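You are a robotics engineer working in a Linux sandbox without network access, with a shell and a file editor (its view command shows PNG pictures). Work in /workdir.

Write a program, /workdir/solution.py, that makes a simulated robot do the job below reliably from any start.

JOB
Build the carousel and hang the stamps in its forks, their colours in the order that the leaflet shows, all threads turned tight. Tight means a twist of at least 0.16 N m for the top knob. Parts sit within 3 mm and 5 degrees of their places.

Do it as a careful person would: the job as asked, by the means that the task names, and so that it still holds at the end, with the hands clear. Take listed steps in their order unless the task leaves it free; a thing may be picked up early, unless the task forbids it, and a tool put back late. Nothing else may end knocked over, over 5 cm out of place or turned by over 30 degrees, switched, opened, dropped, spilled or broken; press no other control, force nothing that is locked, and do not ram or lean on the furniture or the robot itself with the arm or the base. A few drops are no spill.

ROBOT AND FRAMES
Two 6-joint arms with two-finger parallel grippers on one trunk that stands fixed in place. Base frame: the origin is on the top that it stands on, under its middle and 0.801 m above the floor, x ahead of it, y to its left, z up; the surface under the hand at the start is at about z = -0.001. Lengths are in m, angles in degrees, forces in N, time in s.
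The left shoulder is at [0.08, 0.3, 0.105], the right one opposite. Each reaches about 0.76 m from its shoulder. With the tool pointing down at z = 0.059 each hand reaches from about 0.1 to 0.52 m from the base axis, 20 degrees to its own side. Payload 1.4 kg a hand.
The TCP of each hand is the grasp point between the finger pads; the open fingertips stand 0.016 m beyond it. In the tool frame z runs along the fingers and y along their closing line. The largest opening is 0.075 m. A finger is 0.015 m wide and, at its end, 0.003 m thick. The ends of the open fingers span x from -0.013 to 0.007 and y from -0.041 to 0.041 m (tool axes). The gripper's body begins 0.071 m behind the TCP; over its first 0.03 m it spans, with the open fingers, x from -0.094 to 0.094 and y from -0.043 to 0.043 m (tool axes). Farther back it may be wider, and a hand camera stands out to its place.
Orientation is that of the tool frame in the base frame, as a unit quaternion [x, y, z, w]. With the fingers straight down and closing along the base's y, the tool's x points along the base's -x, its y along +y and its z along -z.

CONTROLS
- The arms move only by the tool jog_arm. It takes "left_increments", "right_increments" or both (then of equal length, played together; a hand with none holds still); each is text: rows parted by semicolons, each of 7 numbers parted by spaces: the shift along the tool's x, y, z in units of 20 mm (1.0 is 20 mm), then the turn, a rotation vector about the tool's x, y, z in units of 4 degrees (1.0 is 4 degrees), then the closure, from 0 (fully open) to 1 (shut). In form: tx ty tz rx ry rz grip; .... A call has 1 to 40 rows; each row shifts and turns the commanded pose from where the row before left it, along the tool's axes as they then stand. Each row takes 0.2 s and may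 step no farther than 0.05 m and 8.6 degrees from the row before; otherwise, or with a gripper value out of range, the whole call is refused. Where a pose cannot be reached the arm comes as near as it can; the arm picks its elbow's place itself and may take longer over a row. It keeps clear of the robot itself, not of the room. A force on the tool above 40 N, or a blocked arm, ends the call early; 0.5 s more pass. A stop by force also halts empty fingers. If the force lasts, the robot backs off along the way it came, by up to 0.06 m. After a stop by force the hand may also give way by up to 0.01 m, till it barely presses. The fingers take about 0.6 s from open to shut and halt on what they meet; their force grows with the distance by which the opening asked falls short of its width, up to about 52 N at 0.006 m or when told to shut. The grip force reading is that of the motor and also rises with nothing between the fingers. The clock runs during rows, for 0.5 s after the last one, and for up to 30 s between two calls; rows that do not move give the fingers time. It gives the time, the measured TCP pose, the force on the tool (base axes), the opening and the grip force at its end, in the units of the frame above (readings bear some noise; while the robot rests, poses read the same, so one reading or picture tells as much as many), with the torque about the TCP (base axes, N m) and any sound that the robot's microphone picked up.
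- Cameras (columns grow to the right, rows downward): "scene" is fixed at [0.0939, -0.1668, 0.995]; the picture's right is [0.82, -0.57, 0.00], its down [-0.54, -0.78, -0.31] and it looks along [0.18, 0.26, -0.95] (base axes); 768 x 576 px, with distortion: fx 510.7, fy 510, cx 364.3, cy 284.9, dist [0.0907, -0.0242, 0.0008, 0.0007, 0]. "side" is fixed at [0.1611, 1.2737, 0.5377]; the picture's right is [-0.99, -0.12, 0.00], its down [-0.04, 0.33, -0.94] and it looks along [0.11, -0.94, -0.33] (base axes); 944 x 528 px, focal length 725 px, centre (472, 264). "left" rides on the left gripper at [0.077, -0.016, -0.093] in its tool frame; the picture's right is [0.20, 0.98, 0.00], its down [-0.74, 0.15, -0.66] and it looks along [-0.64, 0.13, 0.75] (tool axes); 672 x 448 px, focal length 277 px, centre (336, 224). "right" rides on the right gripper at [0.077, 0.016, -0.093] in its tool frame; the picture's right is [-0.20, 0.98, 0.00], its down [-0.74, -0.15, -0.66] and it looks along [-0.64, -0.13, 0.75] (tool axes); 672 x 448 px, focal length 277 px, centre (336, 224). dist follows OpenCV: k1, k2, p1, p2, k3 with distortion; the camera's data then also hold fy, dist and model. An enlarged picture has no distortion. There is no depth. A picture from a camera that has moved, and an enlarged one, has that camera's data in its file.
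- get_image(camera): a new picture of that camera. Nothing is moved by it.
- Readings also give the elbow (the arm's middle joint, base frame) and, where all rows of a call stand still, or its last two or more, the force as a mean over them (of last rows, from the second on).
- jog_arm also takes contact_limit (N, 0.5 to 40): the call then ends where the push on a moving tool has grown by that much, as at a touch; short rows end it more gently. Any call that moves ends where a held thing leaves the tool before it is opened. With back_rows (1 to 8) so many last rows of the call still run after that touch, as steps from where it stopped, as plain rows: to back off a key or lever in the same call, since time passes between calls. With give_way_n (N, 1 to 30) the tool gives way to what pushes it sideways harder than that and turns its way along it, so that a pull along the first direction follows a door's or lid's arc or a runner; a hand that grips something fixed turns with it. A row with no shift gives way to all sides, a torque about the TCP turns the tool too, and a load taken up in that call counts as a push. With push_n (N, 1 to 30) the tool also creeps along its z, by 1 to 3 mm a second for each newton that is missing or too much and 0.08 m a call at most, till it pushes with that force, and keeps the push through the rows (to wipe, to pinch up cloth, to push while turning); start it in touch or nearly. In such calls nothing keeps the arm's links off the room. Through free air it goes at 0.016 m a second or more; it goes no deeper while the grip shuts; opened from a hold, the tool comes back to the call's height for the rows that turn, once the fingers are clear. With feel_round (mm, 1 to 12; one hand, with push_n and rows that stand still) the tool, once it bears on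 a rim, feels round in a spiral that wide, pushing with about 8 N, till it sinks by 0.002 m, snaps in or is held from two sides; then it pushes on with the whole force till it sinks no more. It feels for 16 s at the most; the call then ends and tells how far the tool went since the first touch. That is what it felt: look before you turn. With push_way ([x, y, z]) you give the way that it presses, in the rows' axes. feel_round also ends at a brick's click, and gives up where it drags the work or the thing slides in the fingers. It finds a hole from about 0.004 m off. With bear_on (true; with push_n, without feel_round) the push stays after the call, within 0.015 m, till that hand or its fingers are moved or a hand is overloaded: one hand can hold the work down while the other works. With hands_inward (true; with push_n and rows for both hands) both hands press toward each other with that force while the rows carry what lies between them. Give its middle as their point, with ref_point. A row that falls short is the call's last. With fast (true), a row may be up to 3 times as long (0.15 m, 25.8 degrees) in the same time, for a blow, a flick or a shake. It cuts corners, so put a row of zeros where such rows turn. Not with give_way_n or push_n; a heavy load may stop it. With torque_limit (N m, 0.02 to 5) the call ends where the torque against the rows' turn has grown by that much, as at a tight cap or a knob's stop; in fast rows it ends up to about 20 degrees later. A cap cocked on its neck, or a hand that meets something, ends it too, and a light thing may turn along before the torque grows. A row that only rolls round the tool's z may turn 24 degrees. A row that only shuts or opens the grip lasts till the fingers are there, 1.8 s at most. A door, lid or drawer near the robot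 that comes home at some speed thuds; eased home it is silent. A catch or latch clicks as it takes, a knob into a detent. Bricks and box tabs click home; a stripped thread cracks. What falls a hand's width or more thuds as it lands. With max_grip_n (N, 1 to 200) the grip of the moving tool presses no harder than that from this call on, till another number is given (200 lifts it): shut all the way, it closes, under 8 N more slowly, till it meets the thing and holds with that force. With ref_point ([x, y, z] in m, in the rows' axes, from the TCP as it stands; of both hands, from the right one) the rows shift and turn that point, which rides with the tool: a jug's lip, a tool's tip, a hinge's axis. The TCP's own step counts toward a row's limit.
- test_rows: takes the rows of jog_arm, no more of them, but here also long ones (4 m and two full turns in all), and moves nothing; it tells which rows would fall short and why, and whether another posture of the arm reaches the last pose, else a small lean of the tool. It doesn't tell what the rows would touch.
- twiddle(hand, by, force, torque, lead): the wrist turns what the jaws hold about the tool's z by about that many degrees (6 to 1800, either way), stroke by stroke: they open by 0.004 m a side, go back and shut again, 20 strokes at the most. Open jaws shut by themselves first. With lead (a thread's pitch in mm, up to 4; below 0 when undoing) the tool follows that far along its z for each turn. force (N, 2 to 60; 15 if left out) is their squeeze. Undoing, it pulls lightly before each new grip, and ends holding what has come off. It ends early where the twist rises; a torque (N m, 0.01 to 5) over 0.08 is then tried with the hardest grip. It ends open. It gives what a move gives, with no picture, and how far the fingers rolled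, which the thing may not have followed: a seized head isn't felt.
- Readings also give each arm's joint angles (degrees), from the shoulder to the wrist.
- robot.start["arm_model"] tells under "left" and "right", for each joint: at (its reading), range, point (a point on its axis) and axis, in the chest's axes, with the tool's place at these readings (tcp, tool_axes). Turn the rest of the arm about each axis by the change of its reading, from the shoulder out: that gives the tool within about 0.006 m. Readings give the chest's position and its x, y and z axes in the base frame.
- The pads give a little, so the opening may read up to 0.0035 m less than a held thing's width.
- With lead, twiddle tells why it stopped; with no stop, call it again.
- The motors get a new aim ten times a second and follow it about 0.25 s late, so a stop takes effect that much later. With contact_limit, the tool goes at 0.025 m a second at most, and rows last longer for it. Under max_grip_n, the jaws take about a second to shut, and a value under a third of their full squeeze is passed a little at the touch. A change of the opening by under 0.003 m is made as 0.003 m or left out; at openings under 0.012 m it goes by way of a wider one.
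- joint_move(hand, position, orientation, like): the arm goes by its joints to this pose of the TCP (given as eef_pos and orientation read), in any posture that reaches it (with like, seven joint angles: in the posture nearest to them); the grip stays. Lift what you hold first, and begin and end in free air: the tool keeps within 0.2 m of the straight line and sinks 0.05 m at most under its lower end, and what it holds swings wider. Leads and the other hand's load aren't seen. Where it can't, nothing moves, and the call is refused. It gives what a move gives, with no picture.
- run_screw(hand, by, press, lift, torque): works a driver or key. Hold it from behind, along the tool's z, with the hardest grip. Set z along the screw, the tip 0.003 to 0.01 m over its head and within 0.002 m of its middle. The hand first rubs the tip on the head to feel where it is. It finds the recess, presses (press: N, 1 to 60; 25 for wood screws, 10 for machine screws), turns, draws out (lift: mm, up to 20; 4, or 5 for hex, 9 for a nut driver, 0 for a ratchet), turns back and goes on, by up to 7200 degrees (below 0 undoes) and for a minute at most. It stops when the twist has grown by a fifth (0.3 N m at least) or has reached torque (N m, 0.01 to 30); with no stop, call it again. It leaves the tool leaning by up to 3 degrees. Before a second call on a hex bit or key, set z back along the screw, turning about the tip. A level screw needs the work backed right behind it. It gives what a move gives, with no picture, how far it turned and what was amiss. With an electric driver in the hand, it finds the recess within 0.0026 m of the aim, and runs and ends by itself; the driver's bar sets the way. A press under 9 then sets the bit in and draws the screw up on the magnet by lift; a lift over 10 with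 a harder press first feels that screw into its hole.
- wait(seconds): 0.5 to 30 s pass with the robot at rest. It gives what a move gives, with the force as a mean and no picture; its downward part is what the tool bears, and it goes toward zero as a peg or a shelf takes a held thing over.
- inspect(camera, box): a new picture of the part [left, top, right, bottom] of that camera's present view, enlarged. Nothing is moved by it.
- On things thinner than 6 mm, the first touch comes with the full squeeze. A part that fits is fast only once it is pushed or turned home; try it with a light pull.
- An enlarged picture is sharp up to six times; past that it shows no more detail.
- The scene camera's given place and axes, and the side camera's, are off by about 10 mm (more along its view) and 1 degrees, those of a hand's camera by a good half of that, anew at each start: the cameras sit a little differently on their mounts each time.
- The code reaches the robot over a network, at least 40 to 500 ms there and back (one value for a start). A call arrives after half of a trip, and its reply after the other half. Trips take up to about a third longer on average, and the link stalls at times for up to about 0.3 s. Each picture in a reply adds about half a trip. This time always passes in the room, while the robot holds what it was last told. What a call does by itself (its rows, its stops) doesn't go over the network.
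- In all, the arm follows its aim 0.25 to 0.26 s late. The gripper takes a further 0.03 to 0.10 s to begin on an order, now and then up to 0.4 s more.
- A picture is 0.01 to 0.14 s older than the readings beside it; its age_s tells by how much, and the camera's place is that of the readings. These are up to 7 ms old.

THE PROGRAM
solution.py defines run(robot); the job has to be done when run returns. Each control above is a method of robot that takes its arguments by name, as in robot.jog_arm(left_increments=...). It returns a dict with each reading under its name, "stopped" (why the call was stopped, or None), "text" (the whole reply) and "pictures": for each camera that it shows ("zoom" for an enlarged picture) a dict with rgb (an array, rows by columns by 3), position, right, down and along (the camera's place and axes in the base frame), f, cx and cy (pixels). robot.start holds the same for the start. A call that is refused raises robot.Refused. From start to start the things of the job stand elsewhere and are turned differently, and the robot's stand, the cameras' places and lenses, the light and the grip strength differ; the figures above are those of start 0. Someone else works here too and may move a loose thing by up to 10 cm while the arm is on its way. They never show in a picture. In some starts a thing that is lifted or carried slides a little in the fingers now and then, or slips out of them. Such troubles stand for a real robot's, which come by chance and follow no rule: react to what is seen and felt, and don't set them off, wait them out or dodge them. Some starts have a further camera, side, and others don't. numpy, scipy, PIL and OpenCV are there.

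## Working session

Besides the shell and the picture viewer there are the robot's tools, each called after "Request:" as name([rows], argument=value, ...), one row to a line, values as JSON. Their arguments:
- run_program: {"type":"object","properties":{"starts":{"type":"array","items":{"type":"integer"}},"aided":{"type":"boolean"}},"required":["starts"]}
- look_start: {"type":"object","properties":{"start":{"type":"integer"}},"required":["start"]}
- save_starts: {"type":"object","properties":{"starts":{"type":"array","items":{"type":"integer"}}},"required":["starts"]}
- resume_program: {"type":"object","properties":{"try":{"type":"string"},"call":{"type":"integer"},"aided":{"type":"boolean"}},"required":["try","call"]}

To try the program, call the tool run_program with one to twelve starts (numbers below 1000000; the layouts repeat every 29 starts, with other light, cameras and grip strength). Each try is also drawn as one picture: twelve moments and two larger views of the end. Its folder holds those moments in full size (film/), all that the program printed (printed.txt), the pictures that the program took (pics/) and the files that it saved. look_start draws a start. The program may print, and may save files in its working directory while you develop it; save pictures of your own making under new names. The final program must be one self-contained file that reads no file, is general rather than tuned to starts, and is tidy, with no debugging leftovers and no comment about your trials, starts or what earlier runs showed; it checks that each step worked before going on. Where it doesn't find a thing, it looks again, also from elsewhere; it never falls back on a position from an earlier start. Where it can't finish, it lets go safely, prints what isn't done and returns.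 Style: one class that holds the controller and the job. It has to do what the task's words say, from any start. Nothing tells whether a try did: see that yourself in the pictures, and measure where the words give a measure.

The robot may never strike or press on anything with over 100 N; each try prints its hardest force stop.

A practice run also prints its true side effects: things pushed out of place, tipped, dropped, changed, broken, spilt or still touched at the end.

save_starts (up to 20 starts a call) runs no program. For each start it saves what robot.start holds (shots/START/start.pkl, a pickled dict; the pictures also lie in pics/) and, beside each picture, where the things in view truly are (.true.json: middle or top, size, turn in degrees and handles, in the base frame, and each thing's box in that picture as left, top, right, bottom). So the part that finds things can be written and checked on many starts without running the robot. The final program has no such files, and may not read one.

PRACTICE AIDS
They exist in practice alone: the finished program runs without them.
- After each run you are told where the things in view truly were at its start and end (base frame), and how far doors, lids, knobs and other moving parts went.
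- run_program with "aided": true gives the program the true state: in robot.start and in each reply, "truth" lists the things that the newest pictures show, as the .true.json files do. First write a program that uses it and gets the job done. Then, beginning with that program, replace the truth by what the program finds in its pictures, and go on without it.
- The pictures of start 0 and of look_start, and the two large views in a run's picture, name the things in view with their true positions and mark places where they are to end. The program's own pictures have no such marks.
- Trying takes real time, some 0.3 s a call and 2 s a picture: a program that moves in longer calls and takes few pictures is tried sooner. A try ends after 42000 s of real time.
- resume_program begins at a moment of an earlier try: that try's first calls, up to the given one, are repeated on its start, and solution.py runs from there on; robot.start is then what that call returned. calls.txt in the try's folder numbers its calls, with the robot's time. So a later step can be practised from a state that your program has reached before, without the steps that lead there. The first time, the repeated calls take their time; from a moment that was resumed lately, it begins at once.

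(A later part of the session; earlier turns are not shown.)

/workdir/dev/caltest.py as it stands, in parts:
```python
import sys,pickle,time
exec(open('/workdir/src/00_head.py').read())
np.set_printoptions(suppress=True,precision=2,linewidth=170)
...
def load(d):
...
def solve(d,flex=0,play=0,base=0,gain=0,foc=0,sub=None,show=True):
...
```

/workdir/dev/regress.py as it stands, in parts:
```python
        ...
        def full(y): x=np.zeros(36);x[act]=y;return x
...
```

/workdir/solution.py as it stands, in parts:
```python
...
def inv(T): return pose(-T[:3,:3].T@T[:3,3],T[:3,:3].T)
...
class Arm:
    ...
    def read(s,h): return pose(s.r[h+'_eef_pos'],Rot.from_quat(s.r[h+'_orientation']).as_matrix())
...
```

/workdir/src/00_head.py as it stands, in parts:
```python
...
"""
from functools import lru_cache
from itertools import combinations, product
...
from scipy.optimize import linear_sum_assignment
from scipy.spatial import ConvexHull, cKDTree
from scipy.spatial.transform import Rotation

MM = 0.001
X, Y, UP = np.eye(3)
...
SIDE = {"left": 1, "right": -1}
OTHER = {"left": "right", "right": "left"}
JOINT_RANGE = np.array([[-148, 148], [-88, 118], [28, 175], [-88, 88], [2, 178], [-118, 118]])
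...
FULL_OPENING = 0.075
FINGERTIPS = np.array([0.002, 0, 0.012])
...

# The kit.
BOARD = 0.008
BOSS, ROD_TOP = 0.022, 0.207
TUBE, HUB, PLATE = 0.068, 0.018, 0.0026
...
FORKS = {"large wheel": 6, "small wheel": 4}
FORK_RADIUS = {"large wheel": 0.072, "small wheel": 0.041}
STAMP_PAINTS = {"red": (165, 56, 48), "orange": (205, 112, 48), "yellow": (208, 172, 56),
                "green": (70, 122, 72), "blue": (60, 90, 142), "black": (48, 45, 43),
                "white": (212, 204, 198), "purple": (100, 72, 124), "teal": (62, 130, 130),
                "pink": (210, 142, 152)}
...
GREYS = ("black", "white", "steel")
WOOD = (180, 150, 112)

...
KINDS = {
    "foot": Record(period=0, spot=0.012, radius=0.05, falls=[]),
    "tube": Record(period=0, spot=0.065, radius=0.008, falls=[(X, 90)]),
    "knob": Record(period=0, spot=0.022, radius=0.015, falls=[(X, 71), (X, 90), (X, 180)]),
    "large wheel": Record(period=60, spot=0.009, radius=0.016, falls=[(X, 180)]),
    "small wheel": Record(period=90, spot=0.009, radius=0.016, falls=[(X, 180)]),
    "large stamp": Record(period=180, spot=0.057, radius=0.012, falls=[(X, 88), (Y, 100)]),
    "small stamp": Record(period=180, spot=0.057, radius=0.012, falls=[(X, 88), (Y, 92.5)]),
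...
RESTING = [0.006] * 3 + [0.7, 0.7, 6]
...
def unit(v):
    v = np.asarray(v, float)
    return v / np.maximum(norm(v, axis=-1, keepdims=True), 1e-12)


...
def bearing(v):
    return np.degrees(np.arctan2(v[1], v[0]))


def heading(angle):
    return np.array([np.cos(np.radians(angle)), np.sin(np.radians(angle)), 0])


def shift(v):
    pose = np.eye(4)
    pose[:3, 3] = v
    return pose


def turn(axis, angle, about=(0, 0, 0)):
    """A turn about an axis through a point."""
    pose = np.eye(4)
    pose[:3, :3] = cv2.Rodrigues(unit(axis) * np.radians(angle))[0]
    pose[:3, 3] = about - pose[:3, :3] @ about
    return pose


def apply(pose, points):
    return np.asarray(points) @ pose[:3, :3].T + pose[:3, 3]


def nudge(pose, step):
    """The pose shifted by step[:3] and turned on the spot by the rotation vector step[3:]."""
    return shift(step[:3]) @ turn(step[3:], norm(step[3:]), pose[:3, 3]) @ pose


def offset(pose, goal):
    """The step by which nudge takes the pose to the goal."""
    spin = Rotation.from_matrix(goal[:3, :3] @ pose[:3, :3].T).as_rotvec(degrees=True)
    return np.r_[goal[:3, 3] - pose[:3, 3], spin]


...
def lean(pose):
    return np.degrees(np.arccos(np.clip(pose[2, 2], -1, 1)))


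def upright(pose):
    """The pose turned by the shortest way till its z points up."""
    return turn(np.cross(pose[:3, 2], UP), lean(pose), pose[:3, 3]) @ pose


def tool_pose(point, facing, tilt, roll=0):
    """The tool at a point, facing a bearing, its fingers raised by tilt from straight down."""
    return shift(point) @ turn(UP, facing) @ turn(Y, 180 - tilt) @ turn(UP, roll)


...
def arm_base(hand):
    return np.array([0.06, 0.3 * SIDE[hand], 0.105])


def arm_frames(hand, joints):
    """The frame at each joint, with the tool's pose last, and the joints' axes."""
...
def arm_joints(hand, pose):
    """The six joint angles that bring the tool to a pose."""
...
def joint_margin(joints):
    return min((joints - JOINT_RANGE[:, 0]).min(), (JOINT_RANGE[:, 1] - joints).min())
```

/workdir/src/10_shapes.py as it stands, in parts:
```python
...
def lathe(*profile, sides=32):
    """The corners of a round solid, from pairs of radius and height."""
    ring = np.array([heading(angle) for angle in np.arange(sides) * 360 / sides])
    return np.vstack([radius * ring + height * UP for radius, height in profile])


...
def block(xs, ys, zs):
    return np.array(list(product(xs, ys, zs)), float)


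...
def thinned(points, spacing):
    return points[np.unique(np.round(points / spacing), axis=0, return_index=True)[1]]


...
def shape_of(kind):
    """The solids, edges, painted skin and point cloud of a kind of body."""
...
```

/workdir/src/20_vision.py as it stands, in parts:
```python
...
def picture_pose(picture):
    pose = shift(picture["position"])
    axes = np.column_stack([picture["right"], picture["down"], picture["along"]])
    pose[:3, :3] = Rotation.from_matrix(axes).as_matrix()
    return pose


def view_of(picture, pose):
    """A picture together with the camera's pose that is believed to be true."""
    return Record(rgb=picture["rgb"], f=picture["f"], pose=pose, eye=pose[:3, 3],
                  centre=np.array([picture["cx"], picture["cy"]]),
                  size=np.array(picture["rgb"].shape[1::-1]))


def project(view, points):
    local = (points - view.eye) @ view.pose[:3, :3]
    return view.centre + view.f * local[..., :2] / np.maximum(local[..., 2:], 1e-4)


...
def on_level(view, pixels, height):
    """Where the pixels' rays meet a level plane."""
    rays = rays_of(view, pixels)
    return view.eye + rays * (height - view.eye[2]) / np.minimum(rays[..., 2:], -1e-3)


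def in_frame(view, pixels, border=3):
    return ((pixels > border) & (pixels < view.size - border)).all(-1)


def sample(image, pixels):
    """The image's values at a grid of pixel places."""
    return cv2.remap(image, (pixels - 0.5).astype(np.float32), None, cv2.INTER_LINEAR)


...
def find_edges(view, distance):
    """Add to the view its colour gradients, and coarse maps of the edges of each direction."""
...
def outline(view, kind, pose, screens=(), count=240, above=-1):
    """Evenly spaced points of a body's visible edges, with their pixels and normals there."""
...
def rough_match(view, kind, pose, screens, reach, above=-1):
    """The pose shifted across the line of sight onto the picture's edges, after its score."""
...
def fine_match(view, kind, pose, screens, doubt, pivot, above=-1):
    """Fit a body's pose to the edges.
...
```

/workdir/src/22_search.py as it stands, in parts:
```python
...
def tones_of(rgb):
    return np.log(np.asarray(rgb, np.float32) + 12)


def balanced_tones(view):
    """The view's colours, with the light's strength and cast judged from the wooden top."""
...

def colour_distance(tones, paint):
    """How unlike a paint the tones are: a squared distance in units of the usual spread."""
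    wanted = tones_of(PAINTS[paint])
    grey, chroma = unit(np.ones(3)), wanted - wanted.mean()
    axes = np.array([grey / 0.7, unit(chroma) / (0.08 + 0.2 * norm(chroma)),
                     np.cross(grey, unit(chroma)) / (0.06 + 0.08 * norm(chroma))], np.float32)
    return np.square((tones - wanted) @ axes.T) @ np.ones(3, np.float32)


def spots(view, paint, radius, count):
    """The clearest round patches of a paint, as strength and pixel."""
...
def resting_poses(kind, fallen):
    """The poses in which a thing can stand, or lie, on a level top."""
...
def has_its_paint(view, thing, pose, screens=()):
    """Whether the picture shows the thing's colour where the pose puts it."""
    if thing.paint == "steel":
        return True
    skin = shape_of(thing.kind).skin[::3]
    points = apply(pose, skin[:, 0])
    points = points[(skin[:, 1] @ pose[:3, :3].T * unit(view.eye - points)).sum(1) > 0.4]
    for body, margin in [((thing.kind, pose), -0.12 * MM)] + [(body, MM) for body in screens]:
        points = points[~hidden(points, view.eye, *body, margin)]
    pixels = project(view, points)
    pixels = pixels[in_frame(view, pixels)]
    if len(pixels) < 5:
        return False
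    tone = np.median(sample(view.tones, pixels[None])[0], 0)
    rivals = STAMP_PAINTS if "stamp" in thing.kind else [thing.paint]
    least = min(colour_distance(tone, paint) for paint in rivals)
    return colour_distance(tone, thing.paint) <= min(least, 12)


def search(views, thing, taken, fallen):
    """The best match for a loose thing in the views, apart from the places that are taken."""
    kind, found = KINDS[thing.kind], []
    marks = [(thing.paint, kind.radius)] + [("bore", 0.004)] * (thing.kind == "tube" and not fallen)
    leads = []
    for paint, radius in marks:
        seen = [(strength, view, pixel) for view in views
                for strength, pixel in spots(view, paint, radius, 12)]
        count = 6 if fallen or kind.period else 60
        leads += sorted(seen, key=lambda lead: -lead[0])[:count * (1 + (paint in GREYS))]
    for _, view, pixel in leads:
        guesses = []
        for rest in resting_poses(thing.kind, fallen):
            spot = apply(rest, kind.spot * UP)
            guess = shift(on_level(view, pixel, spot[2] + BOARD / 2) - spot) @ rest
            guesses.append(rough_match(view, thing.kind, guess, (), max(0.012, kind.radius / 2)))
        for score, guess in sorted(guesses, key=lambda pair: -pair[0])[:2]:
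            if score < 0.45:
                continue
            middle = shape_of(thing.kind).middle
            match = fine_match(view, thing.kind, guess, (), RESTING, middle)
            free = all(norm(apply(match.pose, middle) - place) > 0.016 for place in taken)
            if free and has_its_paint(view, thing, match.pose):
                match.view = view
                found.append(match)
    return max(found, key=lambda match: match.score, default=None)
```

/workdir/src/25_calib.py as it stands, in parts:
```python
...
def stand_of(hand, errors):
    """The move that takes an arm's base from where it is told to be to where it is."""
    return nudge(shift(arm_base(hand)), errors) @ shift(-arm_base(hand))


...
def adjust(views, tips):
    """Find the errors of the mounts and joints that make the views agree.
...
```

View /workdir/dev/m1.png

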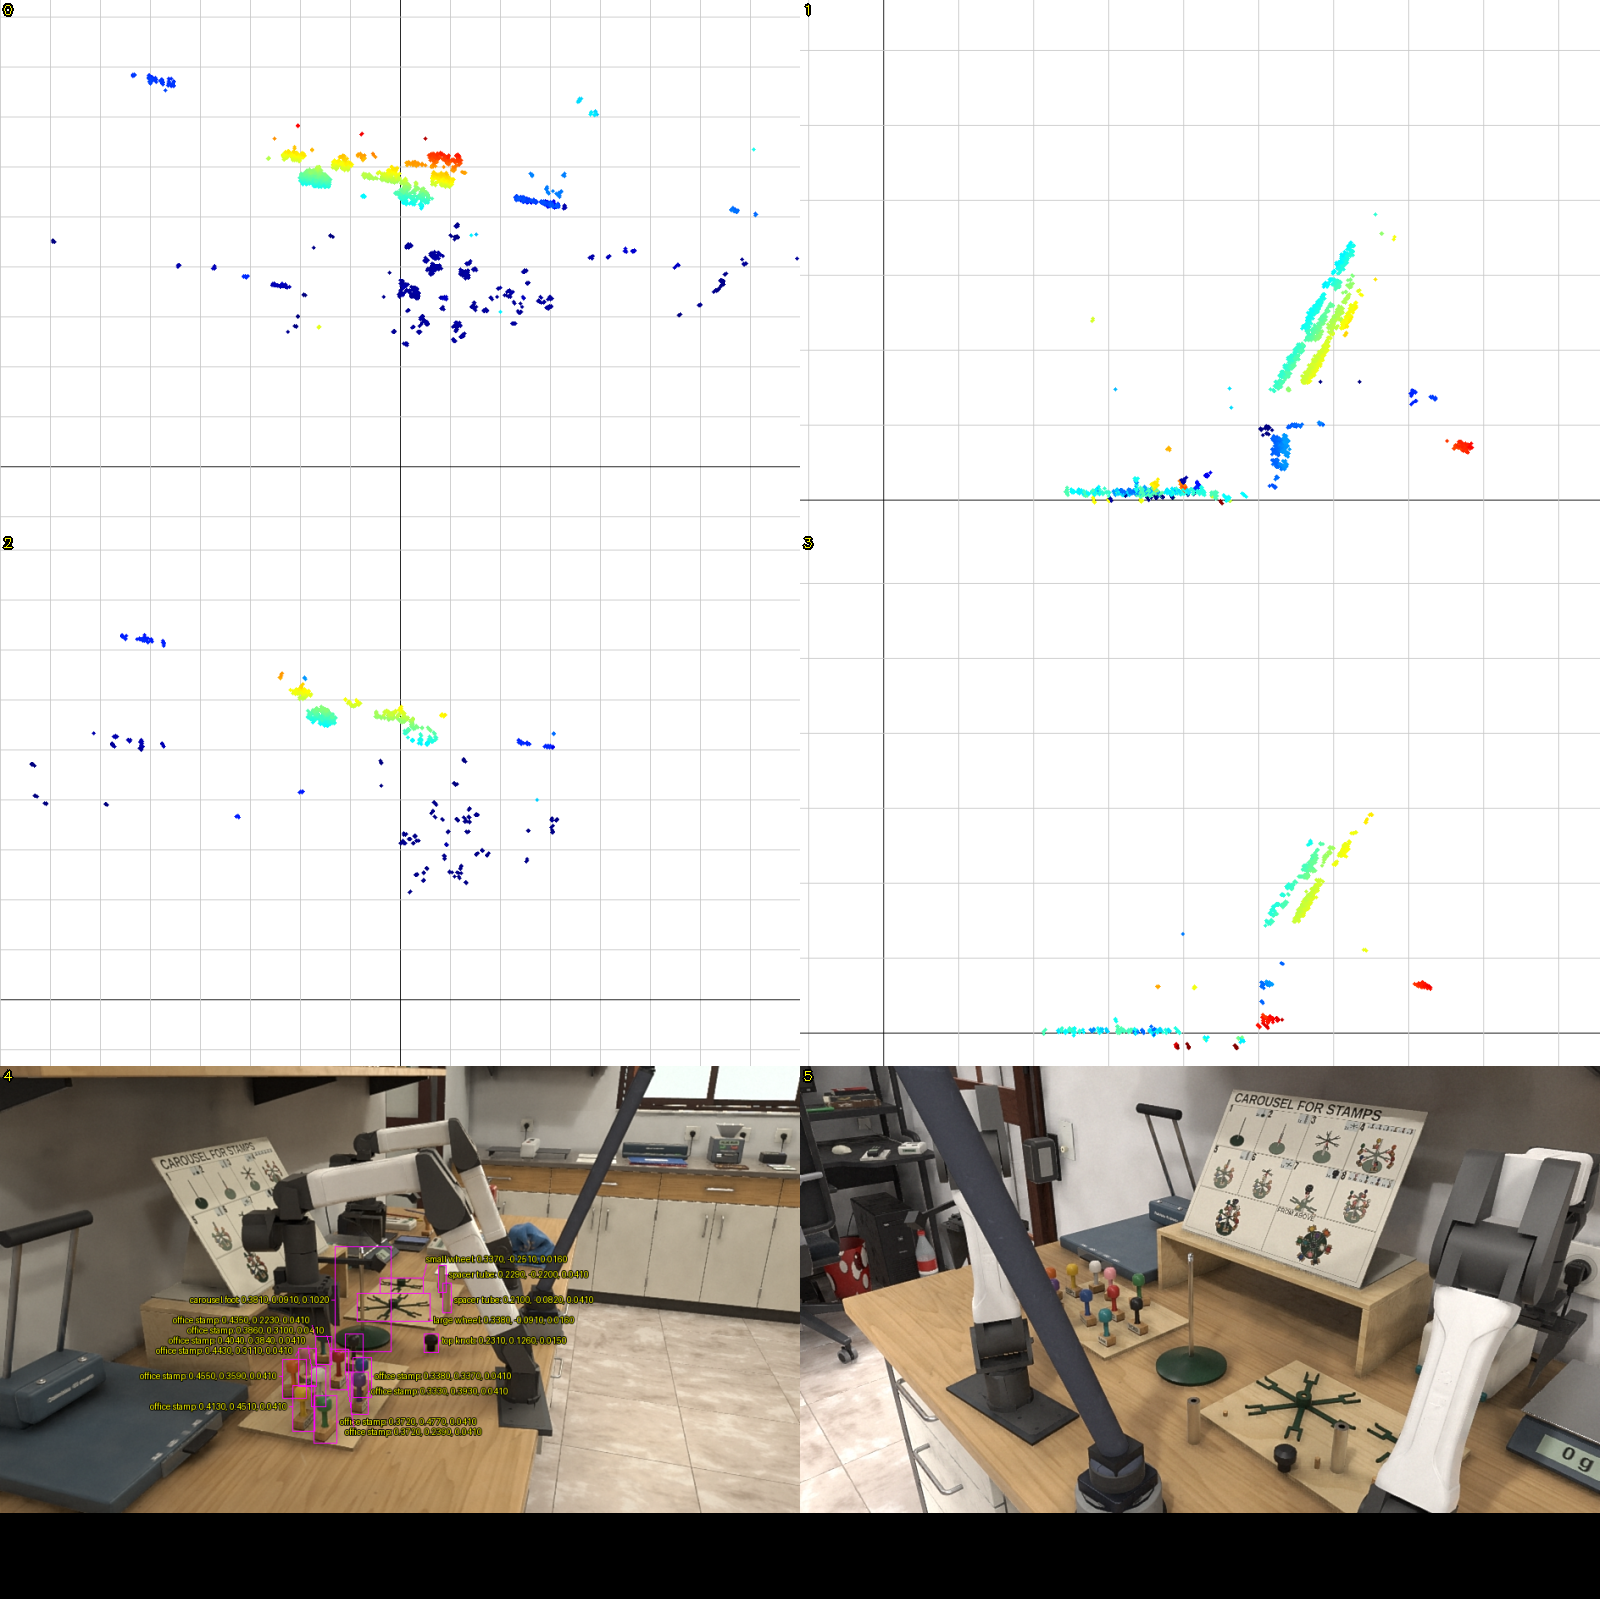

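```bash
cd /workdir && python3 - <<'E'
s=open('/workdir/src/22_search.py').read()
a=s.index("def search(")
s=s[:a]+'''def search(views, thing, fallen, allowed):
    """The matches for a loose thing in the views, at places that the test allows."""
    kind, shape, leads, found = KINDS[thing.kind], shape_of(thing.kind), [], []
    marks = [(thing.paint, kind.radius)] + [("bore", 0.004)] * (thing.kind == "tube" and not fallen)
    for paint, radius in marks:
        seen = [(strength, view, pixel) for view in views
                for strength, pixel in spots(view, paint, radius, 15)
                if allowed(on_level(view, pixel, 0.015 if fallen else kind.spot))]
        count = (6 if fallen or kind.period else 50) * (3 if paint in GREYS else 1)
        leads += sorted(seen, key=lambda lead: -lead[0])[:count]
    for _, view, pixel in leads:
        guesses = []
        for rest in resting_poses(thing.kind, fallen):
            spot = apply(rest, kind.spot * UP)
            guess = shift(on_level(view, pixel, spot[2] + BOARD / 2) - spot) @ rest
            if in_frame(view, project(view, apply(guess, shape.cloud[::9]))).mean() > 0.97:
                guesses.append(rough_match(view, thing.kind, guess, (), 0.008 + kind.radius / 2))
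        for score, guess in sorted(guesses, key=lambda pair: -pair[0])[:2]:
            if score > 0.45:
                match = fine_match(view, thing.kind, guess, (), RESTING, shape.middle)
                match.view = view
                if allowed(apply(match.pose, kind.spot * UP)) and has_its_paint(view, thing, match.pose):
                    found.append(match)
    return found


# -------------------------------------------------------------------- leaflet

def sheet_frame(points):
    """The leaning sheet among the points: x to its right, y up it, z towards the reader."""
    points = points[(np.abs(points - (0.6, 0, 0.28)) < (0.35, 0.7, 0.17)).all(1)]
    rng, members = np.random.default_rng(0), points[:0]
    for _ in range(400 if len(points) > 30 else 0):
        a, b, c = rng.choice(points, 3, replace=False)
        normal = unit(np.cross(b - a, c - a))
        near = points[np.abs((points - a) @ normal) < 4 * MM]
        if 0.25 < abs(normal[2]) < 0.75 and len(near) > len(members):
            members = near
    if len(members) < 30:
        return None
    frame = shift(np.percentile(members, (3, 97), axis=0).mean(0))
    normal = np.linalg.svd(members - members.mean(0), full_matrices=False)[2][2]
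    normal *= np.sign(normal[2])
    right = unit(np.cross(UP, normal))
    frame[:3, :3] = np.c_[right, np.cross(normal, right), normal]
    return shift(normal * (normal @ (members.mean(0) - frame[:3, 3]))) @ frame


def flattened(view, frame, half, step):
    """The tones of a square of the sheet, row 0 lowest, with the paper's colour evened out."""
    ticks = np.arange(-half, half, step)
    grid = np.dstack([*np.meshgrid(ticks, ticks), np.zeros((len(ticks),) * 2)])
    pixels = project(view, apply(frame, grid))
    rgb, shown = sample(view.rgb, pixels).astype(float), in_frame(view, pixels)
    rgb[~shown] = paper = np.percentile(rgb[shown], 75, axis=0) if shown.any() else PAPER
    return tones_of(rgb * PAPER / paper)


def dark_drawings(view, frame):
    """The frames of the sheet's darkest drawings; the view from above is among them."""
    tones = flattened(view, frame, 0.24, 2 * MM)
    dark = np.exp(-0.25 * colour_distance(tones, "bottle green"))
    blob = cv2.GaussianBlur(dark, (0, 0), 7) - cv2.GaussianBlur(dark, (0, 0), 16)
    rows, columns = np.nonzero((blob >= cv2.dilate(blob, np.ones((25, 25)))) & (blob > 0.02))
    order = np.argsort(-blob[rows, columns])[:5]
    return [frame @ shift((2 * MM * columns[k] - 0.24, 2 * MM * rows[k] - 0.24, 0)) for k in order]


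def read_plan(view, frame):
    """Each wheel's colours, anticlockwise, if the drawing there is the view from above."""
    tones = flattened(view, frame, 0.065, 0.5 * MM)
    distances = np.array([colour_distance(tones, paint) for paint in STAMP_PAINTS])
    bright = [paint not in ("black", "white") for paint in STAMP_PAINTS]
    heads = np.max([cv2.GaussianBlur(np.exp(-0.3 * one), (0, 0), 5) for one in distances[bright]], 0)
    middle, reach, best = len(heads) // 2, 26, (0, None)
    for scale in np.arange(0.3, 0.56, 0.01) / (0.5 * MM):
        rings, sums = [], []
        for name, count in FORKS.items():
            angles = np.radians(np.arange(0, 360, 2).reshape(count, -1).T)
            ring = np.round(scale * FORK_RADIUS[name] * np.dstack([np.sin(angles), np.cos(angles)]))
            rings.append(ring.astype(int) + middle - reach)
            sums.append(np.array([sum(heads[r:r + 2 * reach, c:c + 2 * reach] for r, c in places)
                                  for places in rings[-1]]))
        total = sum(part.max(0) for part in sums)
        at = np.unravel_index(total.argmax(), total.shape)
        if total[at] > best[0]:
            best = total[at], np.vstack([ring[part[:, at[0], at[1]].argmax()] + at
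                                         for ring, part in zip(rings, sums)])
    if best[1] is None:
        return None
    costs = np.array([np.median(distances[:, r - 4:r + 5, c - 4:c + 5], (1, 2)) for r, c in best[1]])
    places, paints = linear_sum_assignment(costs)
    if costs[places, paints].max() > 9:
        return None
    names = iter(np.array(list(STAMP_PAINTS))[paints].tolist())
    return {name: [next(names) for _ in range(count)] for name, count in FORKS.items()}


# ------------------------------------------------------------------ obstacles

def planes_of(corners, pose):
    return np.unique(ConvexHull(apply(pose, corners * MM)).equations.round(6), axis=0)


def robot_fixtures():
    """The arms' base plates and the camera's mast."""
    mast = np.vstack([lathe((30, 0), sides=8), lathe((30, 700), sides=8) - 300 * X])
    return ([planes_of(block((-38, 38), (-102, 102), (-105, -84)), shift(arm_base(hand)))
             for hand in SIDE]
            + [planes_of(part, np.eye(4)) for part in (mast, lathe((55, 0), (50, 70), sides=12))])


def desk_fixtures(drawing):
    """The leaflet on its riser, the machines beside it and the shelf, from the drawing's frame."""
    edge = apply(drawing, (0.125 - drawing[2, 3]) / drawing[2, 1] * Y)
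    pose = shift(edge * (1, 1, 0)) @ turn(UP, bearing(-drawing[:3, 2]))
    sheet = np.array([(x, y, z) for x, z in ((0, 125), (175, 430), (250, 125)) for y in (-120, 310)])
    parts = [sheet, block((-20, 250), (-125, 315), (0, 130)), block((5, 400), (-900, -125), (0, 110)),
             block((-10, 400), (315, 900), (0, 45)), block((160, 400), (-900, 900), (0, 500)),
             block((-30, 400), (-900, 900), (500, 800))]
    return [planes_of(part, pose) for part in parts]


def distance_to(fixtures, points):
    return np.min([(points @ planes[:, :3].T + planes[:, 3]).max(-1) for planes in fixtures], 0)


def row_of_balls(start, end, radius, count):
    return np.c_[np.linspace(start, end, count), np.full(count, radius)]


@lru_cache(maxsize=64)
def gripper_balls(hand, opening):
    """Balls, as rows of centre and radius, that cover the gripper and its camera."""
    rows = [row_of_balls((0.087, -0.018 * SIDE[hand], -0.104), 0 * X, 0.019, 1),
            row_of_balls((0, 0, -0.125), (0.075, -0.016 * SIDE[hand], -0.108), 0.009, 6),
            row_of_balls((-0.044, 0, -0.105), (-0.044, 0, -0.185), 0.032, 4)]
    for y in (-0.034, -0.012, 0.012, 0.034):
        rows.append(row_of_balls((-0.08, y, -0.077), (-0.006, y, -0.077), 0.018, 5))
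    for side in (1, -1):
        cloud = shape_of(side).cloud + side * opening / 2 * Y
        near = cloud[:, 2] > -0.02
        points = np.vstack([thinned(cloud[near], 6 * MM), thinned(cloud[~near], 15 * MM),
                            cloud[ConvexHull(cloud).vertices]])
        rows.append(np.c_[points, np.zeros(len(points))])
    return np.vstack(rows)


def moved_balls(pose, balls):
    return np.c_[apply(pose, balls[:, :3]), balls[:, 3]]


def link_balls(frames):
    """Balls that cover an arm: those of its base and upper arm, and those of the rest."""
    places = frames[:, :3, 3]
    near = [row_of_balls(places[0] - 0.07 * UP, places[1], 0.05, 3),
            row_of_balls(places[1], places[2], 0.042, 8)]
    bend = apply(frames[2], -0.06 * X)
    far = [row_of_balls(bend, places[3], 0.04, 8), row_of_balls(places[3], places[4], 0.038, 3),
           moved_balls(frames[4], row_of_balls(-0.04 * X, -0.072 * X, 0.036, 2))]
    return np.vstack(near), np.vstack(far)
'''
s=s.replace('''    if thing.paint == "steel":
        return True''','''    if thing.paint == "steel" and lean(pose) < 45:
        return True''')
open('/workdir/src/22_search.py','w').write(s)
s=open('/workdir/src/00_head.py').read()
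s=s.replace("WOOD = (180, 150, 112)","WOOD, PAPER = (180, 150, 112), (215, 212, 196)").replace("spot=0.009, radius=0.016, falls","spot=0.009, radius=0.045, falls")
s=s.replace("from scipy.spatial import","from scipy.sparse.csgraph import dijkstra\nfrom scipy.spatial import")
s+='''

def posture(hand, outward, reach, height, tilt):
    """The joints with the arm swung outward by an angle and the tool so far out, up and tilted."""
    way = outward * SIDE[hand]
    place = arm_base(hand) * (1, 1, 0) + reach * heading(way) + height * UP
    return arm_joints(hand, tool_pose(place, way, tilt))


def travel(start, end):
    """About how far the hand moves from one posture to another."""
    return norm(np.radians(end - start) * (0.35, 0.4, 0.35, 0.25, 0.17, 0.12))
'''
open('/workdir/src/00_head.py','w').write(s)
E
cat > src/30_motion.py <<'E'


class CarouselBuilder:
    """The controller and the job. A step that goes wrong raises RuntimeError and is tried anew."""

    def __init__(self, robot):
        self.robot, self.reply = robot, robot.start
        self.arms = {}
        for hand in SIDE:
            mount = inv(self.told_pose(hand)) @ picture_pose(robot.start["pictures"][hand])
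            self.arms[hand] = Record(aim=self.joints(hand), lag=np.zeros(6), opening=FULL_OPENING,
                                     offsets=np.zeros(6), stand=np.eye(4), load=None,
                                     told_mount=mount, mount=mount)
        self.scene_error = np.eye(4)
        self.fixtures, self.headroom, self.margin = robot_fixtures(), 0.11, 0.06
        self.things = []
        self.foot = self.new_thing("foot", "bottle green")

    def new_thing(self, kind, paint):
        name = f"{paint} stamp" if "stamp" in kind else kind
        thing = Record(number=len(self.things), name=name, kind=kind, paint=paint, pose=None,
                       hand=None, grasp=None, fitted=False, false_leads=[])
        self.things.append(thing)
        return thing

    # ------------------------------------------------------------- the arms' state

    def told_pose(self, hand):
        pose = shift(self.reply[hand + "_eef_pos"])
        pose[:3, :3] = Rotation.from_quat(self.reply[hand + "_orientation"]).as_matrix()
        return pose

    def joints(self, hand):
        return arm_joints(hand, self.told_pose(hand))

    def frames(self, hand, joints):
        return self.arms[hand].stand @ arm_frames(hand, joints + self.arms[hand].offsets)[0]

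    def tool(self, hand):
        return self.frames(hand, self.joints(hand))[-1]

    def joints_for(self, hand, tool):
        return arm_joints(hand, inv(self.arms[hand].stand) @ tool) - self.arms[hand].offsets

    def width(self, hand):
        return self.reply[hand + "_width"]

    def pose_of(self, thing):
        return self.tool(thing.hand) @ thing.grasp if thing.hand else thing.pose

    # ------------------------------------------------------------------ clearance

    def obstacles(self, hand, without=(), other_arm=True):
        """What a hand has to keep clear of: the things' points and the other arm's balls."""
        clouds = [apply(self.pose_of(thing), shape_of(thing.kind).cloud) for thing in self.things
                  if thing.pose is not None and thing.hand != hand and thing not in without]
        frames = self.frames(OTHER[hand], self.joints(OTHER[hand]))
        near, far = link_balls(frames)
        gripper = moved_balls(frames[-1], gripper_balls(OTHER[hand], self.arms[OTHER[hand]].opening))
        balls = np.vstack([near, far, gripper[gripper[:, 3] > 0], gripper[gripper[:, 3] == 0][::12]])
        return Record(tree=cKDTree(np.vstack(clouds + [-UP])), balls=balls if other_arm else near[:3])

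    def clearance(self, hand, joints, obstacles, opening=None, load=None):
        """The least gap between an arm in a posture, with its load, and anything else."""
        frames = self.frames(hand, joints)
        balls = gripper_balls(hand, self.arms[hand].opening if opening is None else opening)
        if load:
            points = apply(load.grasp, shape_of(load.kind).cloud[::7])
            balls = np.vstack([balls, np.c_[points, np.zeros(len(points))]])
        near, far = link_balls(frames)
        balls = np.vstack([far, moved_balls(frames[-1], balls)])
        centres, radii = balls[:, :3], balls[:, 3]
        own = (cdist(centres, near[:, :3]) - near[:, 3]).min(1)
        own[:len(far)] = 1
        floor = np.where(radii > 0, self.headroom, self.headroom - PEGS)
        gaps = [obstacles.tree.query(centres, eps=0.1, distance_upper_bound=0.05 + self.margin)[0],
                (cdist(centres, obstacles.balls[:, :3]) - obstacles.balls[:, 3]).min(1) - 0.015,
                distance_to(self.fixtures, centres), own + self.margin - 0.02,
                centres[:, 2] - floor + self.margin - 0.01]
        return (np.min(gaps, 0) - radii).min()

    def route(self, hand, goal):
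        """Postures that lead clear of everything to the goal, or None."""
        arm, obstacles = self.arms[hand], self.obstacles(hand)
        nodes = [self.joints(hand), goal]
        ends = [(end, self.clearance(hand, end, obstacles, load=arm.load)) for end in nodes]
        for end in nodes[:2]:
            tool = self.frames(hand, end)[-1]
            back = -heading(bearing(-tool[:3, 0]))
            for away, up in ((0, 0.04), (0, 0.1), (0.05, 0.05), (0.1, 0.03), (0.1, 0.12), (0, 0.18)):
                nodes.append(self.joints_for(hand, shift(away * back + up * UP) @ tool))
        for outward, shape in product(-np.linspace(nodes[0][0], goal[0], 3), WAYPOINTS):
            nodes.append(posture(hand, outward, *shape))
        nodes = nodes[:2] + [np.clip(node, *(JOINT_RANGE + (4, -4)).T) for node in nodes[2:]]

        @lru_cache(maxsize=None)
        def free(i, j):
            share, length = 0, travel(nodes[i], nodes[j]) + 1e-6
            while share < 1:
                joints = nodes[i] + share * (nodes[j] - nodes[i])
                needed = min([self.margin] + [gap - 1.5 * MM + 0.2 * travel(end, joints)
                                              for end, gap in ends])
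                spare = self.clearance(hand, joints, obstacles, load=arm.load) - needed
                if spare < 0:
                    return False
                share += np.clip(0.7 * spare, 0.008, 0.03) / length
            return True

        lengths = np.array([[travel(a, b) + 0.03 for b in nodes] for a in nodes])
        while True:
            way, before = [1], dijkstra(lengths, indices=0, return_predecessors=True)[1]
            if before[1] < 0:
                return None
            while way[0]:
                way.insert(0, before[way[0]])
            blocked = next((leg for leg in zip(way, way[1:]) if not free(*leg)), None)
            if not blocked:
                return [nodes[k] for k in way[1:]]
            lengths[blocked] = lengths[blocked[::-1]] = np.inf

    # --------------------------------------------------------------------- motion

    def play(self, hand, postures, stride=0.035, **options):
        """Move through the postures, by about stride a row. Tell whether the move was completed."""
        arm, rows = self.arms[hand], []
        pose = arm_frames(hand, arm.aim)[0][-1]
        for goal in postures:
            count = max(travel(arm.aim, goal + arm.lag) / stride, 1)
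            while True:
                aims = np.linspace(arm.aim, goal + arm.lag, round(count) + 1)[1:]
                poses = [pose] + [arm_frames(hand, aim)[0][-1] for aim in aims]
                steps = np.array([offset(np.eye(4), inv(a) @ b) for a, b in zip(poses, poses[1:])])
                if norm(steps[:, :3], axis=1).max() < 0.048 and norm(steps[:, 3:], axis=1).max() < 8.3:
                    break
                count = 1.15 * count + 1
            rows += [[*step[:3] / 0.02, *step[3:] / 4, 1 - arm.opening / FULL_OPENING] for step in steps]
            arm.aim, pose = aims[-1], poses[-1]
        for first in range(0, len(rows), 40):
            text = "; ".join(" ".join(f"{value:.5f}" for value in row) for row in rows[first:first + 40])
            self.reply = self.robot.jog_arm(**{hand + "_increments": text}, **options)
            if self.reply["stopped"]:
                arm.aim = self.joints(hand) + arm.lag
                return False
        return True

    def go(self, hand, goal):
        """Travel through free air to a posture."""
        if travel(self.joints(hand), goal) < 0.004:
            return
        postures = self.route(hand, goal)
        if postures is None:
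            raise RuntimeError(f"the {hand} arm has no free way")
        if not self.play(hand, postures):
            raise RuntimeError(f"the {hand} arm was stopped: {self.reply['stopped']}")

    def park(self, outward=125):
        """Swing both arms out of the scene camera's way."""
        for hand in SIDE:
            self.go(hand, posture(hand, outward, 0.33, 0.22, 28))

    def rest(self, hand):
        """Draw an arm back over its base, out of the other one's way."""
        outward = np.clip(-self.joints(hand)[0], 0, 125)
        self.go(hand, posture(hand, outward, *WAYPOINTS[0]))

    def glide(self, hand, goal, stride=0.008, **options):
        """Move the tool straight to a pose. Tell whether the move was completed."""
        arm = self.arms[hand]
        start = self.frames(hand, arm.aim - arm.lag)[-1]
        step = offset(start, goal)
        count = int(max(norm(step[:3]) / stride, norm(step[3:]) / 5)) + 1
        postures = [self.joints_for(hand, nudge(start, step * (k + 1) / count)) for k in range(count)]
        if min(map(joint_margin, postures)) < -1:
            raise RuntimeError(f"the {hand} arm cannot reach")
        return self.play(hand, postures, **options)

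    def steer(self, hand, goal, stride=0.008, **options):
        """Glide to a pose, and make up for what the soft joints fall short of it."""
        arm = self.arms[hand]
        for _ in range(4):
            if not self.glide(hand, goal, stride, **options):
                return False
            miss = offset(self.tool(hand), goal)
            if norm(miss[:3]) < 0.6 * MM and norm(miss[3:]) < 0.5:
                break
            change = np.clip(self.joints_for(hand, goal) - self.joints(hand), -1, 1)
            arm.lag = arm.lag + change
        return True

    def set_opening(self, hand, opening, **options):
        arm = self.arms[hand]
        arm.opening = opening
        self.play(hand, [arm.aim - arm.lag], **options)
E
cat > src/40_sense.py <<'E'

    # -------------------------------------------------------------------- looking

    def camera_pose(self, camera, told=None):
        """Where a camera truly is, now or when it is told to be at a pose."""
        if camera not in SIDE:
            return self.scene_error @ picture_pose(self.robot.start["pictures"][camera])
        arm = self.arms[camera]
        joints = self.joints(camera) if told is None else arm_joints(camera, told @ inv(arm.told_mount))
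        return self.frames(camera, joints)[-1] @ arm.mount

    def snap(self, camera, point, radius):
        """A new picture, enlarged to show a ball of that radius round the point."""
        whole = view_of(self.robot.start["pictures"][camera], self.camera_pose(camera))
        distance = max((point - whole.eye) @ whole.pose[:3, 2], 0.05)
        share = whole.f * radius * norm(point - whole.eye) / distance ** 2 / whole.size[1]
        half = whole.size * np.clip(share, 1 / 12, 1 / 2)
        middle = np.clip(project(whole, point), half, whole.size - half)
        box = [round(edge) for edge in np.r_[middle - half, middle + half]]
        picture = self.robot.inspect(camera=camera, box=box)["pictures"]["zoom"]
        view = view_of(picture, self.camera_pose(camera, picture_pose(picture)))
        view.camera, view.told = camera, picture_pose(picture)
        view.aim, view.radius, view.distance = point, radius, distance
        return view

    def look(self, camera, point, radius):
        return studied(self.snap(camera, point, radius))

    def tiles(self):
        """The scene camera's views of the whole work top."""
        whole = view_of(self.robot.start["pictures"]["scene"], self.camera_pose("scene"))
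        points = np.array(list(product((0.11, 0.38), np.linspace(-0.46, 0.58, 5), [0.03])))
        return [self.look("scene", point, 0.22) for point in points
                if in_frame(whole, project(whole, point), -60)]

    def allows(self, thing, place):
        """Whether a loose thing can be at a place, going by what else is known to be there."""
        taken = [(apply(other.pose, KINDS[other.kind].spot * UP), 0.017) for other in self.things
                 if other is not thing and other.pose is not None and not other.hand]
        taken += [(lead, 0.01) for lead in thing.false_leads]
        return (distance_to(self.fixtures, place) > 0
                and all(norm((place - spot)[:2]) > room for spot, room in taken))

    def find(self, thing, views):
        """Look for a loose thing in the views, and confirm the best leads in closer ones."""
        allowed, best = partial(self.allows, thing), None
        for fallen in (False, True):
            checked = []
            for lead in sorted(search(views, thing, fallen, allowed), key=lambda match: -match.score):
                shape = shape_of(thing.kind)
                place = apply(lead.pose, shape.middle)
                if lead.score < 0.35 or len(checked) == 3:
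                    break
                if any(norm(place - other) < 0.02 for other in checked):
                    continue
                checked.append(place)
                close = [self.look(lead.view.camera, place, shape.size + 0.045)]
                matches = search(close, thing, False, allowed)
                for match in matches:
                    match.score += 0.05
                matches += search(close, thing, True, allowed)
                best = max(matches + [best] * bool(best), key=lambda match: match.score, default=None)
                if best and best.score > KINDS[thing.kind].sure:
                    thing.pose = best.pose
                    return True
        return False

    # ---------------------------------------------------------------- calibration

    def see_fingertips(self, hand):
        """Where the hand's camera has the point between the open fingertips, and how surely."""
        tool = self.tool(hand)
        view = self.look(hand, apply(tool, FINGERTIPS), 0.042)
        guesses = [rough_match(view, "open jaws", shift(depth * view.pose[:3, 2]) @ tool, (), 0.018,
                               -0.014)[1] for depth in np.linspace(-0.015, 0.015, 7)]
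        match = max((fine_match(view, "open jaws", guess, (), [0.005] * 3 + [0.5] * 3, FINGERTIPS, -0.014)
                     for guess in guesses), key=lambda match: match.score)
        return match.score, apply(inv(view.pose) @ match.pose, FINGERTIPS)

    def viewpoints(self, hand, count):
        """Postures, as unlike each other as can be, from which a hand's camera sees the work."""
        rng, obstacles, choices = np.random.default_rng(0), self.obstacles(hand), []
        for _ in range(900):
            way, reach, height, tilt, roll, aside = rng.uniform((-75, 0.17, 0.14, -5, -55, -0.25),
                                                                (65, 0.45, 0.3, 55, 55, 0.25))
            place = arm_base(hand) * (1, 1, 0) + reach * heading(way * SIDE[hand]) + height * UP
            facing = bearing(self.foot.pose[:3, 3] + (0.15, aside, 0) - place)
            joints = self.joints_for(hand, tool_pose(place, facing, tilt, roll))
            if (place[0] < self.foot.pose[0, 3] + 0.01 and joint_margin(joints) > 6
                    and self.frames(hand, joints)[:, 2, 3].max() < 0.48
                    and self.clearance(hand, joints, obstacles) > self.margin):
                choices.append(joints)
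        chosen = choices[:1]
        while len(chosen) < min(count, len(choices)):
            chosen.append(choices[cdist(choices, chosen).min(1).argmax()])
        tour = [self.joints(hand)]
        while chosen:
            tour.append(chosen.pop(np.argmin([travel(tour[-1], joints) for joints in chosen])))
        return tour[1:]

    def calibrate(self):
        """Find the errors of the arms and cameras, and make the work top the level z = 0."""
        for outward in PARKING:
            self.park(outward)
            views = self.tiles()
            if self.find(self.foot, views):
                break
        else:
            raise RuntimeError("the foot is nowhere to be seen")
        views += [self.snap("scene", self.foot.pose[:3, 3] + (0.2, aside, 0.24), 0.14)
                  for aside in (-0.12, 0.1)]
        tips = {}
        for hand, arm in self.arms.items():
            seen = []
            for number, joints in enumerate(self.viewpoints(hand, 14)):
                postures = self.route(hand, joints)
                if postures and self.play(hand, postures):
                    view = self.snap(hand, apply(self.camera_pose(hand), 0.3 * UP), 1)
                    view.mount = arm.told_mount
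                    view.joints = arm_joints(hand, view.told @ inv(view.mount))
                    views.append(view)
                if number % 3 == 0:
                    seen.append(self.see_fingertips(hand))
            clearest = sorted(seen, key=lambda pair: -pair[0])[:3]
            tips[hand] = arm.told_mount, np.median([point for _, point in clearest], 0)
            self.park()
        errors, points = adjust(views, tips)
        self.scene_error = views[0].pose @ inv(views[0].told)
        foot = self.scene_error @ self.foot.pose
        level = levelling(foot, [view for view in views if in_frame(view, project(view, foot[:3, 3]))])
        self.scene_error = level @ self.scene_error
        for hand, arm in self.arms.items():
            mount, arm.offsets, base = errors[hand].reshape(3, 6)
            arm.mount, arm.stand = nudge(arm.told_mount, mount), level @ stand_of(hand, base)
        self.foot.pose = level @ foot
        return apply(level, points)

    def read_leaflet(self, points):
        """The colours for each wheel, from the leaflet's view from above."""
        sheet = sheet_frame(points)
        if sheet is None:
            raise RuntimeError("the leaflet is nowhere to be seen")
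        for camera in ("scene", "right", "left"):
            if camera in SIDE:
                outward = SIDE[camera] * bearing(sheet[:3, 3] - arm_base(camera))
                self.go(camera, posture(camera, outward, 0.2, 0.3, 65))
            for drawing in dark_drawings(self.snap(camera, sheet[:3, 3], 0.22), sheet):
                plan = read_plan(self.snap(camera, drawing[:3, 3], 0.075), drawing)
                if plan:
                    self.fixtures += desk_fixtures(drawing)
                    return plan
        raise RuntimeError("the leaflet cannot be read")
E
cat >> src/25_calib.py <<'E'


def levelling(foot, views):
    """The move that stands the foot, as all the views show it, upright at z = 0."""
    middle = shape_of("foot").middle
    for view in views:
        find_edges(view, norm(view.eye - foot[:3, 3]))
    for reach, doubt in ((0.04, [0.015] * 3 + [2, 2, 0.1]), (0.005, [0.004] * 3 + [1, 1, 0.1])):
        matches = [fine_match(view, "foot", rough_match(view, "foot", foot, (), reach)[1], (), doubt,
                              middle) for view in views]
        frame, step = foot @ shift(middle), np.zeros(6)
        steps = [(offset(frame, match.pose @ shift(middle)), blurred(match.weight, VIEW_DOUBT))
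                 for match in matches if match.score > 0.4]
        for spread in (1e4, 100, 30, 10):
            trusted = [(seen, weight / (1 + (seen - step) @ weight @ (seen - step) / spread))
                       for seen, weight in steps]
            step = np.linalg.solve(sum(weight for _, weight in trusted) + np.diag(np.square(doubt) ** -1),
                                   sum((weight @ seen for seen, weight in trusted), np.zeros(6)))
        foot = nudge(frame, step) @ shift(-middle)
    return shift(-foot[2, 3] * UP) @ upright(foot) @ inv(foot)


def blurred(weight, doubt):
    """The weight of a measurement to which a further error of that size is added."""
    return weight @ inv(np.eye(6) + np.diag(np.square(doubt)) @ weight)
E
python3 - <<'E'
s=open('/workdir/src/00_head.py').read()
s=s.replace("import lru_cache","import lru_cache, partial").replace("from scipy.spatial.transform","from scipy.spatial.distance import cdist\nfrom scipy.spatial.transform")
s=s.replace("\n# The kit.\nBOARD = 0.008","VIEW_DOUBT = [0.0015] * 3 + [0.25] * 3\nPARKING = (125, 80)\nWAYPOINTS = ((0.2, 0.2, 25), (0.24, 0.3, 48), (0.3, 0.34, 62))\n\n# The kit.\nBOARD, PEGS = 0.008, 0.026")
s=s.replace("radius=0.05, falls","radius=0.05, sure=0.6, falls").replace("radius=0.008, falls","radius=0.008, sure=0.55, falls").replace("radius=0.015, falls","radius=0.015, sure=0.62, falls").replace("radius=0.045, falls","radius=0.045, sure=0.55, falls").replace("radius=0.012, falls","radius=0.012, sure=0.5, falls")
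open('/workdir/src/00_head.py','w').write(s)
s=open('/workdir/src/22_search.py').read()
s=s.replace('''def colour_distance''','''def studied(view):
    view.tones = balanced_tones(view)
    return find_edges(view, view.distance)


def colour_distance''',1)
open('/workdir/src/22_search.py','w').write(s)
E
cat > dev/harness.py <<'E'


# ===================================================================== dev harness
import os, sys, time, pickle, traceback
np.set_printoptions(suppress=True, precision=2, linewidth=200)
U6 = np.array([1000, 1000, 1000, 1, 1, 1])
class Tap:
    def __init__(s, robot):
        s.r = robot; s.start = robot.start; s.Refused = robot.Refused; s.n = 0; s.np = 0; s.truth = robot.start.get('truth'); s.t = 0
        s.f = open('replies.txt', 'w', buffering=1)
    def __getattr__(s, name):
        def call(**k):
            r = getattr(s.r, name)(**k); s.n += 1
            if r.get('truth'): s.truth = r['truth']
            if name in ('inspect', 'get_image'): s.np += 1
            else:
                s.t = r.get('time_s', s.t)
                print(s.n, name, {a: (b.count(';') + 1 if 'incr' in a else b) for a, b in k.items()}, r['text'].replace('\n', ' | '), file=s.f)
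                if r.get('stopped'): log('STOPPED', r['stopped'])
                for key in r:
                    if 'sound' in key or 'heard' in key: log('SOUND', key, r[key])
            return r
        return call
TAP = None
def log(*a): print('[%d t%.0f c%.0f]' % (TAP.n, TAP.t, time.process_time()), *a)
def overlay(view, items, name):
    im = (255 * (view.rgb[..., ::-1] / 255.) ** 0.75).astype('u1').copy()
    for (kind, pose, screens), col in zip(items, [(255, 0, 255), (0, 255, 0), (255, 255, 0)] * 9):
        for u in outline(view, kind, pose, screens, 260)[1]: cv2.circle(im, tuple(int(x) for x in np.round((u - 0.5) * 16)), 13, col, -1, cv2.LINE_AA, 4)
    os.makedirs('ov', exist_ok=True)
    cv2.imwrite('ov/%04d_%s_%s.jpg' % (getattr(view, 'n', TAP.n), view.camera, name.replace(' ', '_')), im[::-1, ::-1] if view.camera in SIDE else im)
class Dev(CarouselBuilder):
    def snap(s, *a):
        v = super().snap(*a); v.n = TAP.n
        os.makedirs('views', exist_ok=True)
        pickle.dump({**vars(v), 'rgb': cv2.imencode('.jpg', v.rgb, [1, 96])[1]}, open('views/%04d.pkl' % v.n, 'wb'))
        return v
    def play(s, hand, postures, *a, **k):
        before = s.arms[hand].aim.copy(); ok = super().play(hand, postures, *a, **k)
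        print(TAP.n, SIDE[hand], int(ok), *np.round(np.r_[s.arms[hand].aim, s.joints(hand), postures[-1], postures[-2] + s.arms[hand].lag if len(postures) > 1 else before], 3), file=open('joints.txt', 'a'))
        return ok
    def find(s, thing, views):
        ok = super().find(thing, views)
        log('find', thing.name, ok, ok and (apply(thing.pose, shape_of(thing.kind).middle) * 1000, round(lean(thing.pose))))
        return ok
    def mark(s, name):
        s.reply = s.robot.wait(seconds=0.5); log('MARK', name)
        pickle.dump(({k: v for k, v in vars(s).items() if k != 'robot'}, s.robot.start, TAP.n), open('mark_%s.pkl' % name, 'wb'))
def begin(robot, resume=None):
    global TAP
    sys.stdout = open('log.txt', 'w', buffering=1); cv2.setNumThreads(1)
    TAP = Tap(robot)
    if resume:
        state, TAP.start, TAP.n = pickle.load(open('/workdir/runs/' + resume, 'rb'))
    b = Dev(TAP)
    if resume: vars(b).update(state)
    return b
E
cat > dev/build.sh <<'E'
#!/bin/bash
# usage: build.sh [experiment.py]
cd /workdir
if [ -z "$1" ]; then cat src/*.py > solution.py; else cat src/*.py dev/harness.py "$@" > solution.py; fi
python3 -m py_compile solution.py && wc -l solution.py
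E
chmod +x dev/build.sh
cat > dev/e4.py <<'E'
def run(robot):
    b=begin(robot)
    try:
        P=b.calibrate()
        for h,a in b.arms.items(): log(h,a.offsets,offset(a.told_mount,a.mount)*U6,offset(np.eye(4),a.stand)*U6)
        log(len(P),np.histogram(P[:,2]*1000,np.arange(-4.5,13))[0]); b.points=P
        b.plan=b.read_leaflet(P);log(b.plan)
        b.park();V=b.tiles()
        for w in FORKS:
            for c in b.plan[w]: b.new_thing(w.replace('wheel','stamp'),c)
        for k,p in (('large wheel','bottle green'),('small wheel','bottle green'),('tube','steel'),('tube','steel'),('knob','black')): b.new_thing(k,p)
        for t in b.things: b.find(t,V)
        b.mark('survey')
    except Exception: traceback.print_exc(file=sys.stdout); b.mark('fail')
E
dev/build.sh dev/e4.py; df -h /workdir | tail -1; du -sh runs
```

```text
1285 solution.py
/dev/vda        252G  2.1G   80G   3% /
632M	runs
```

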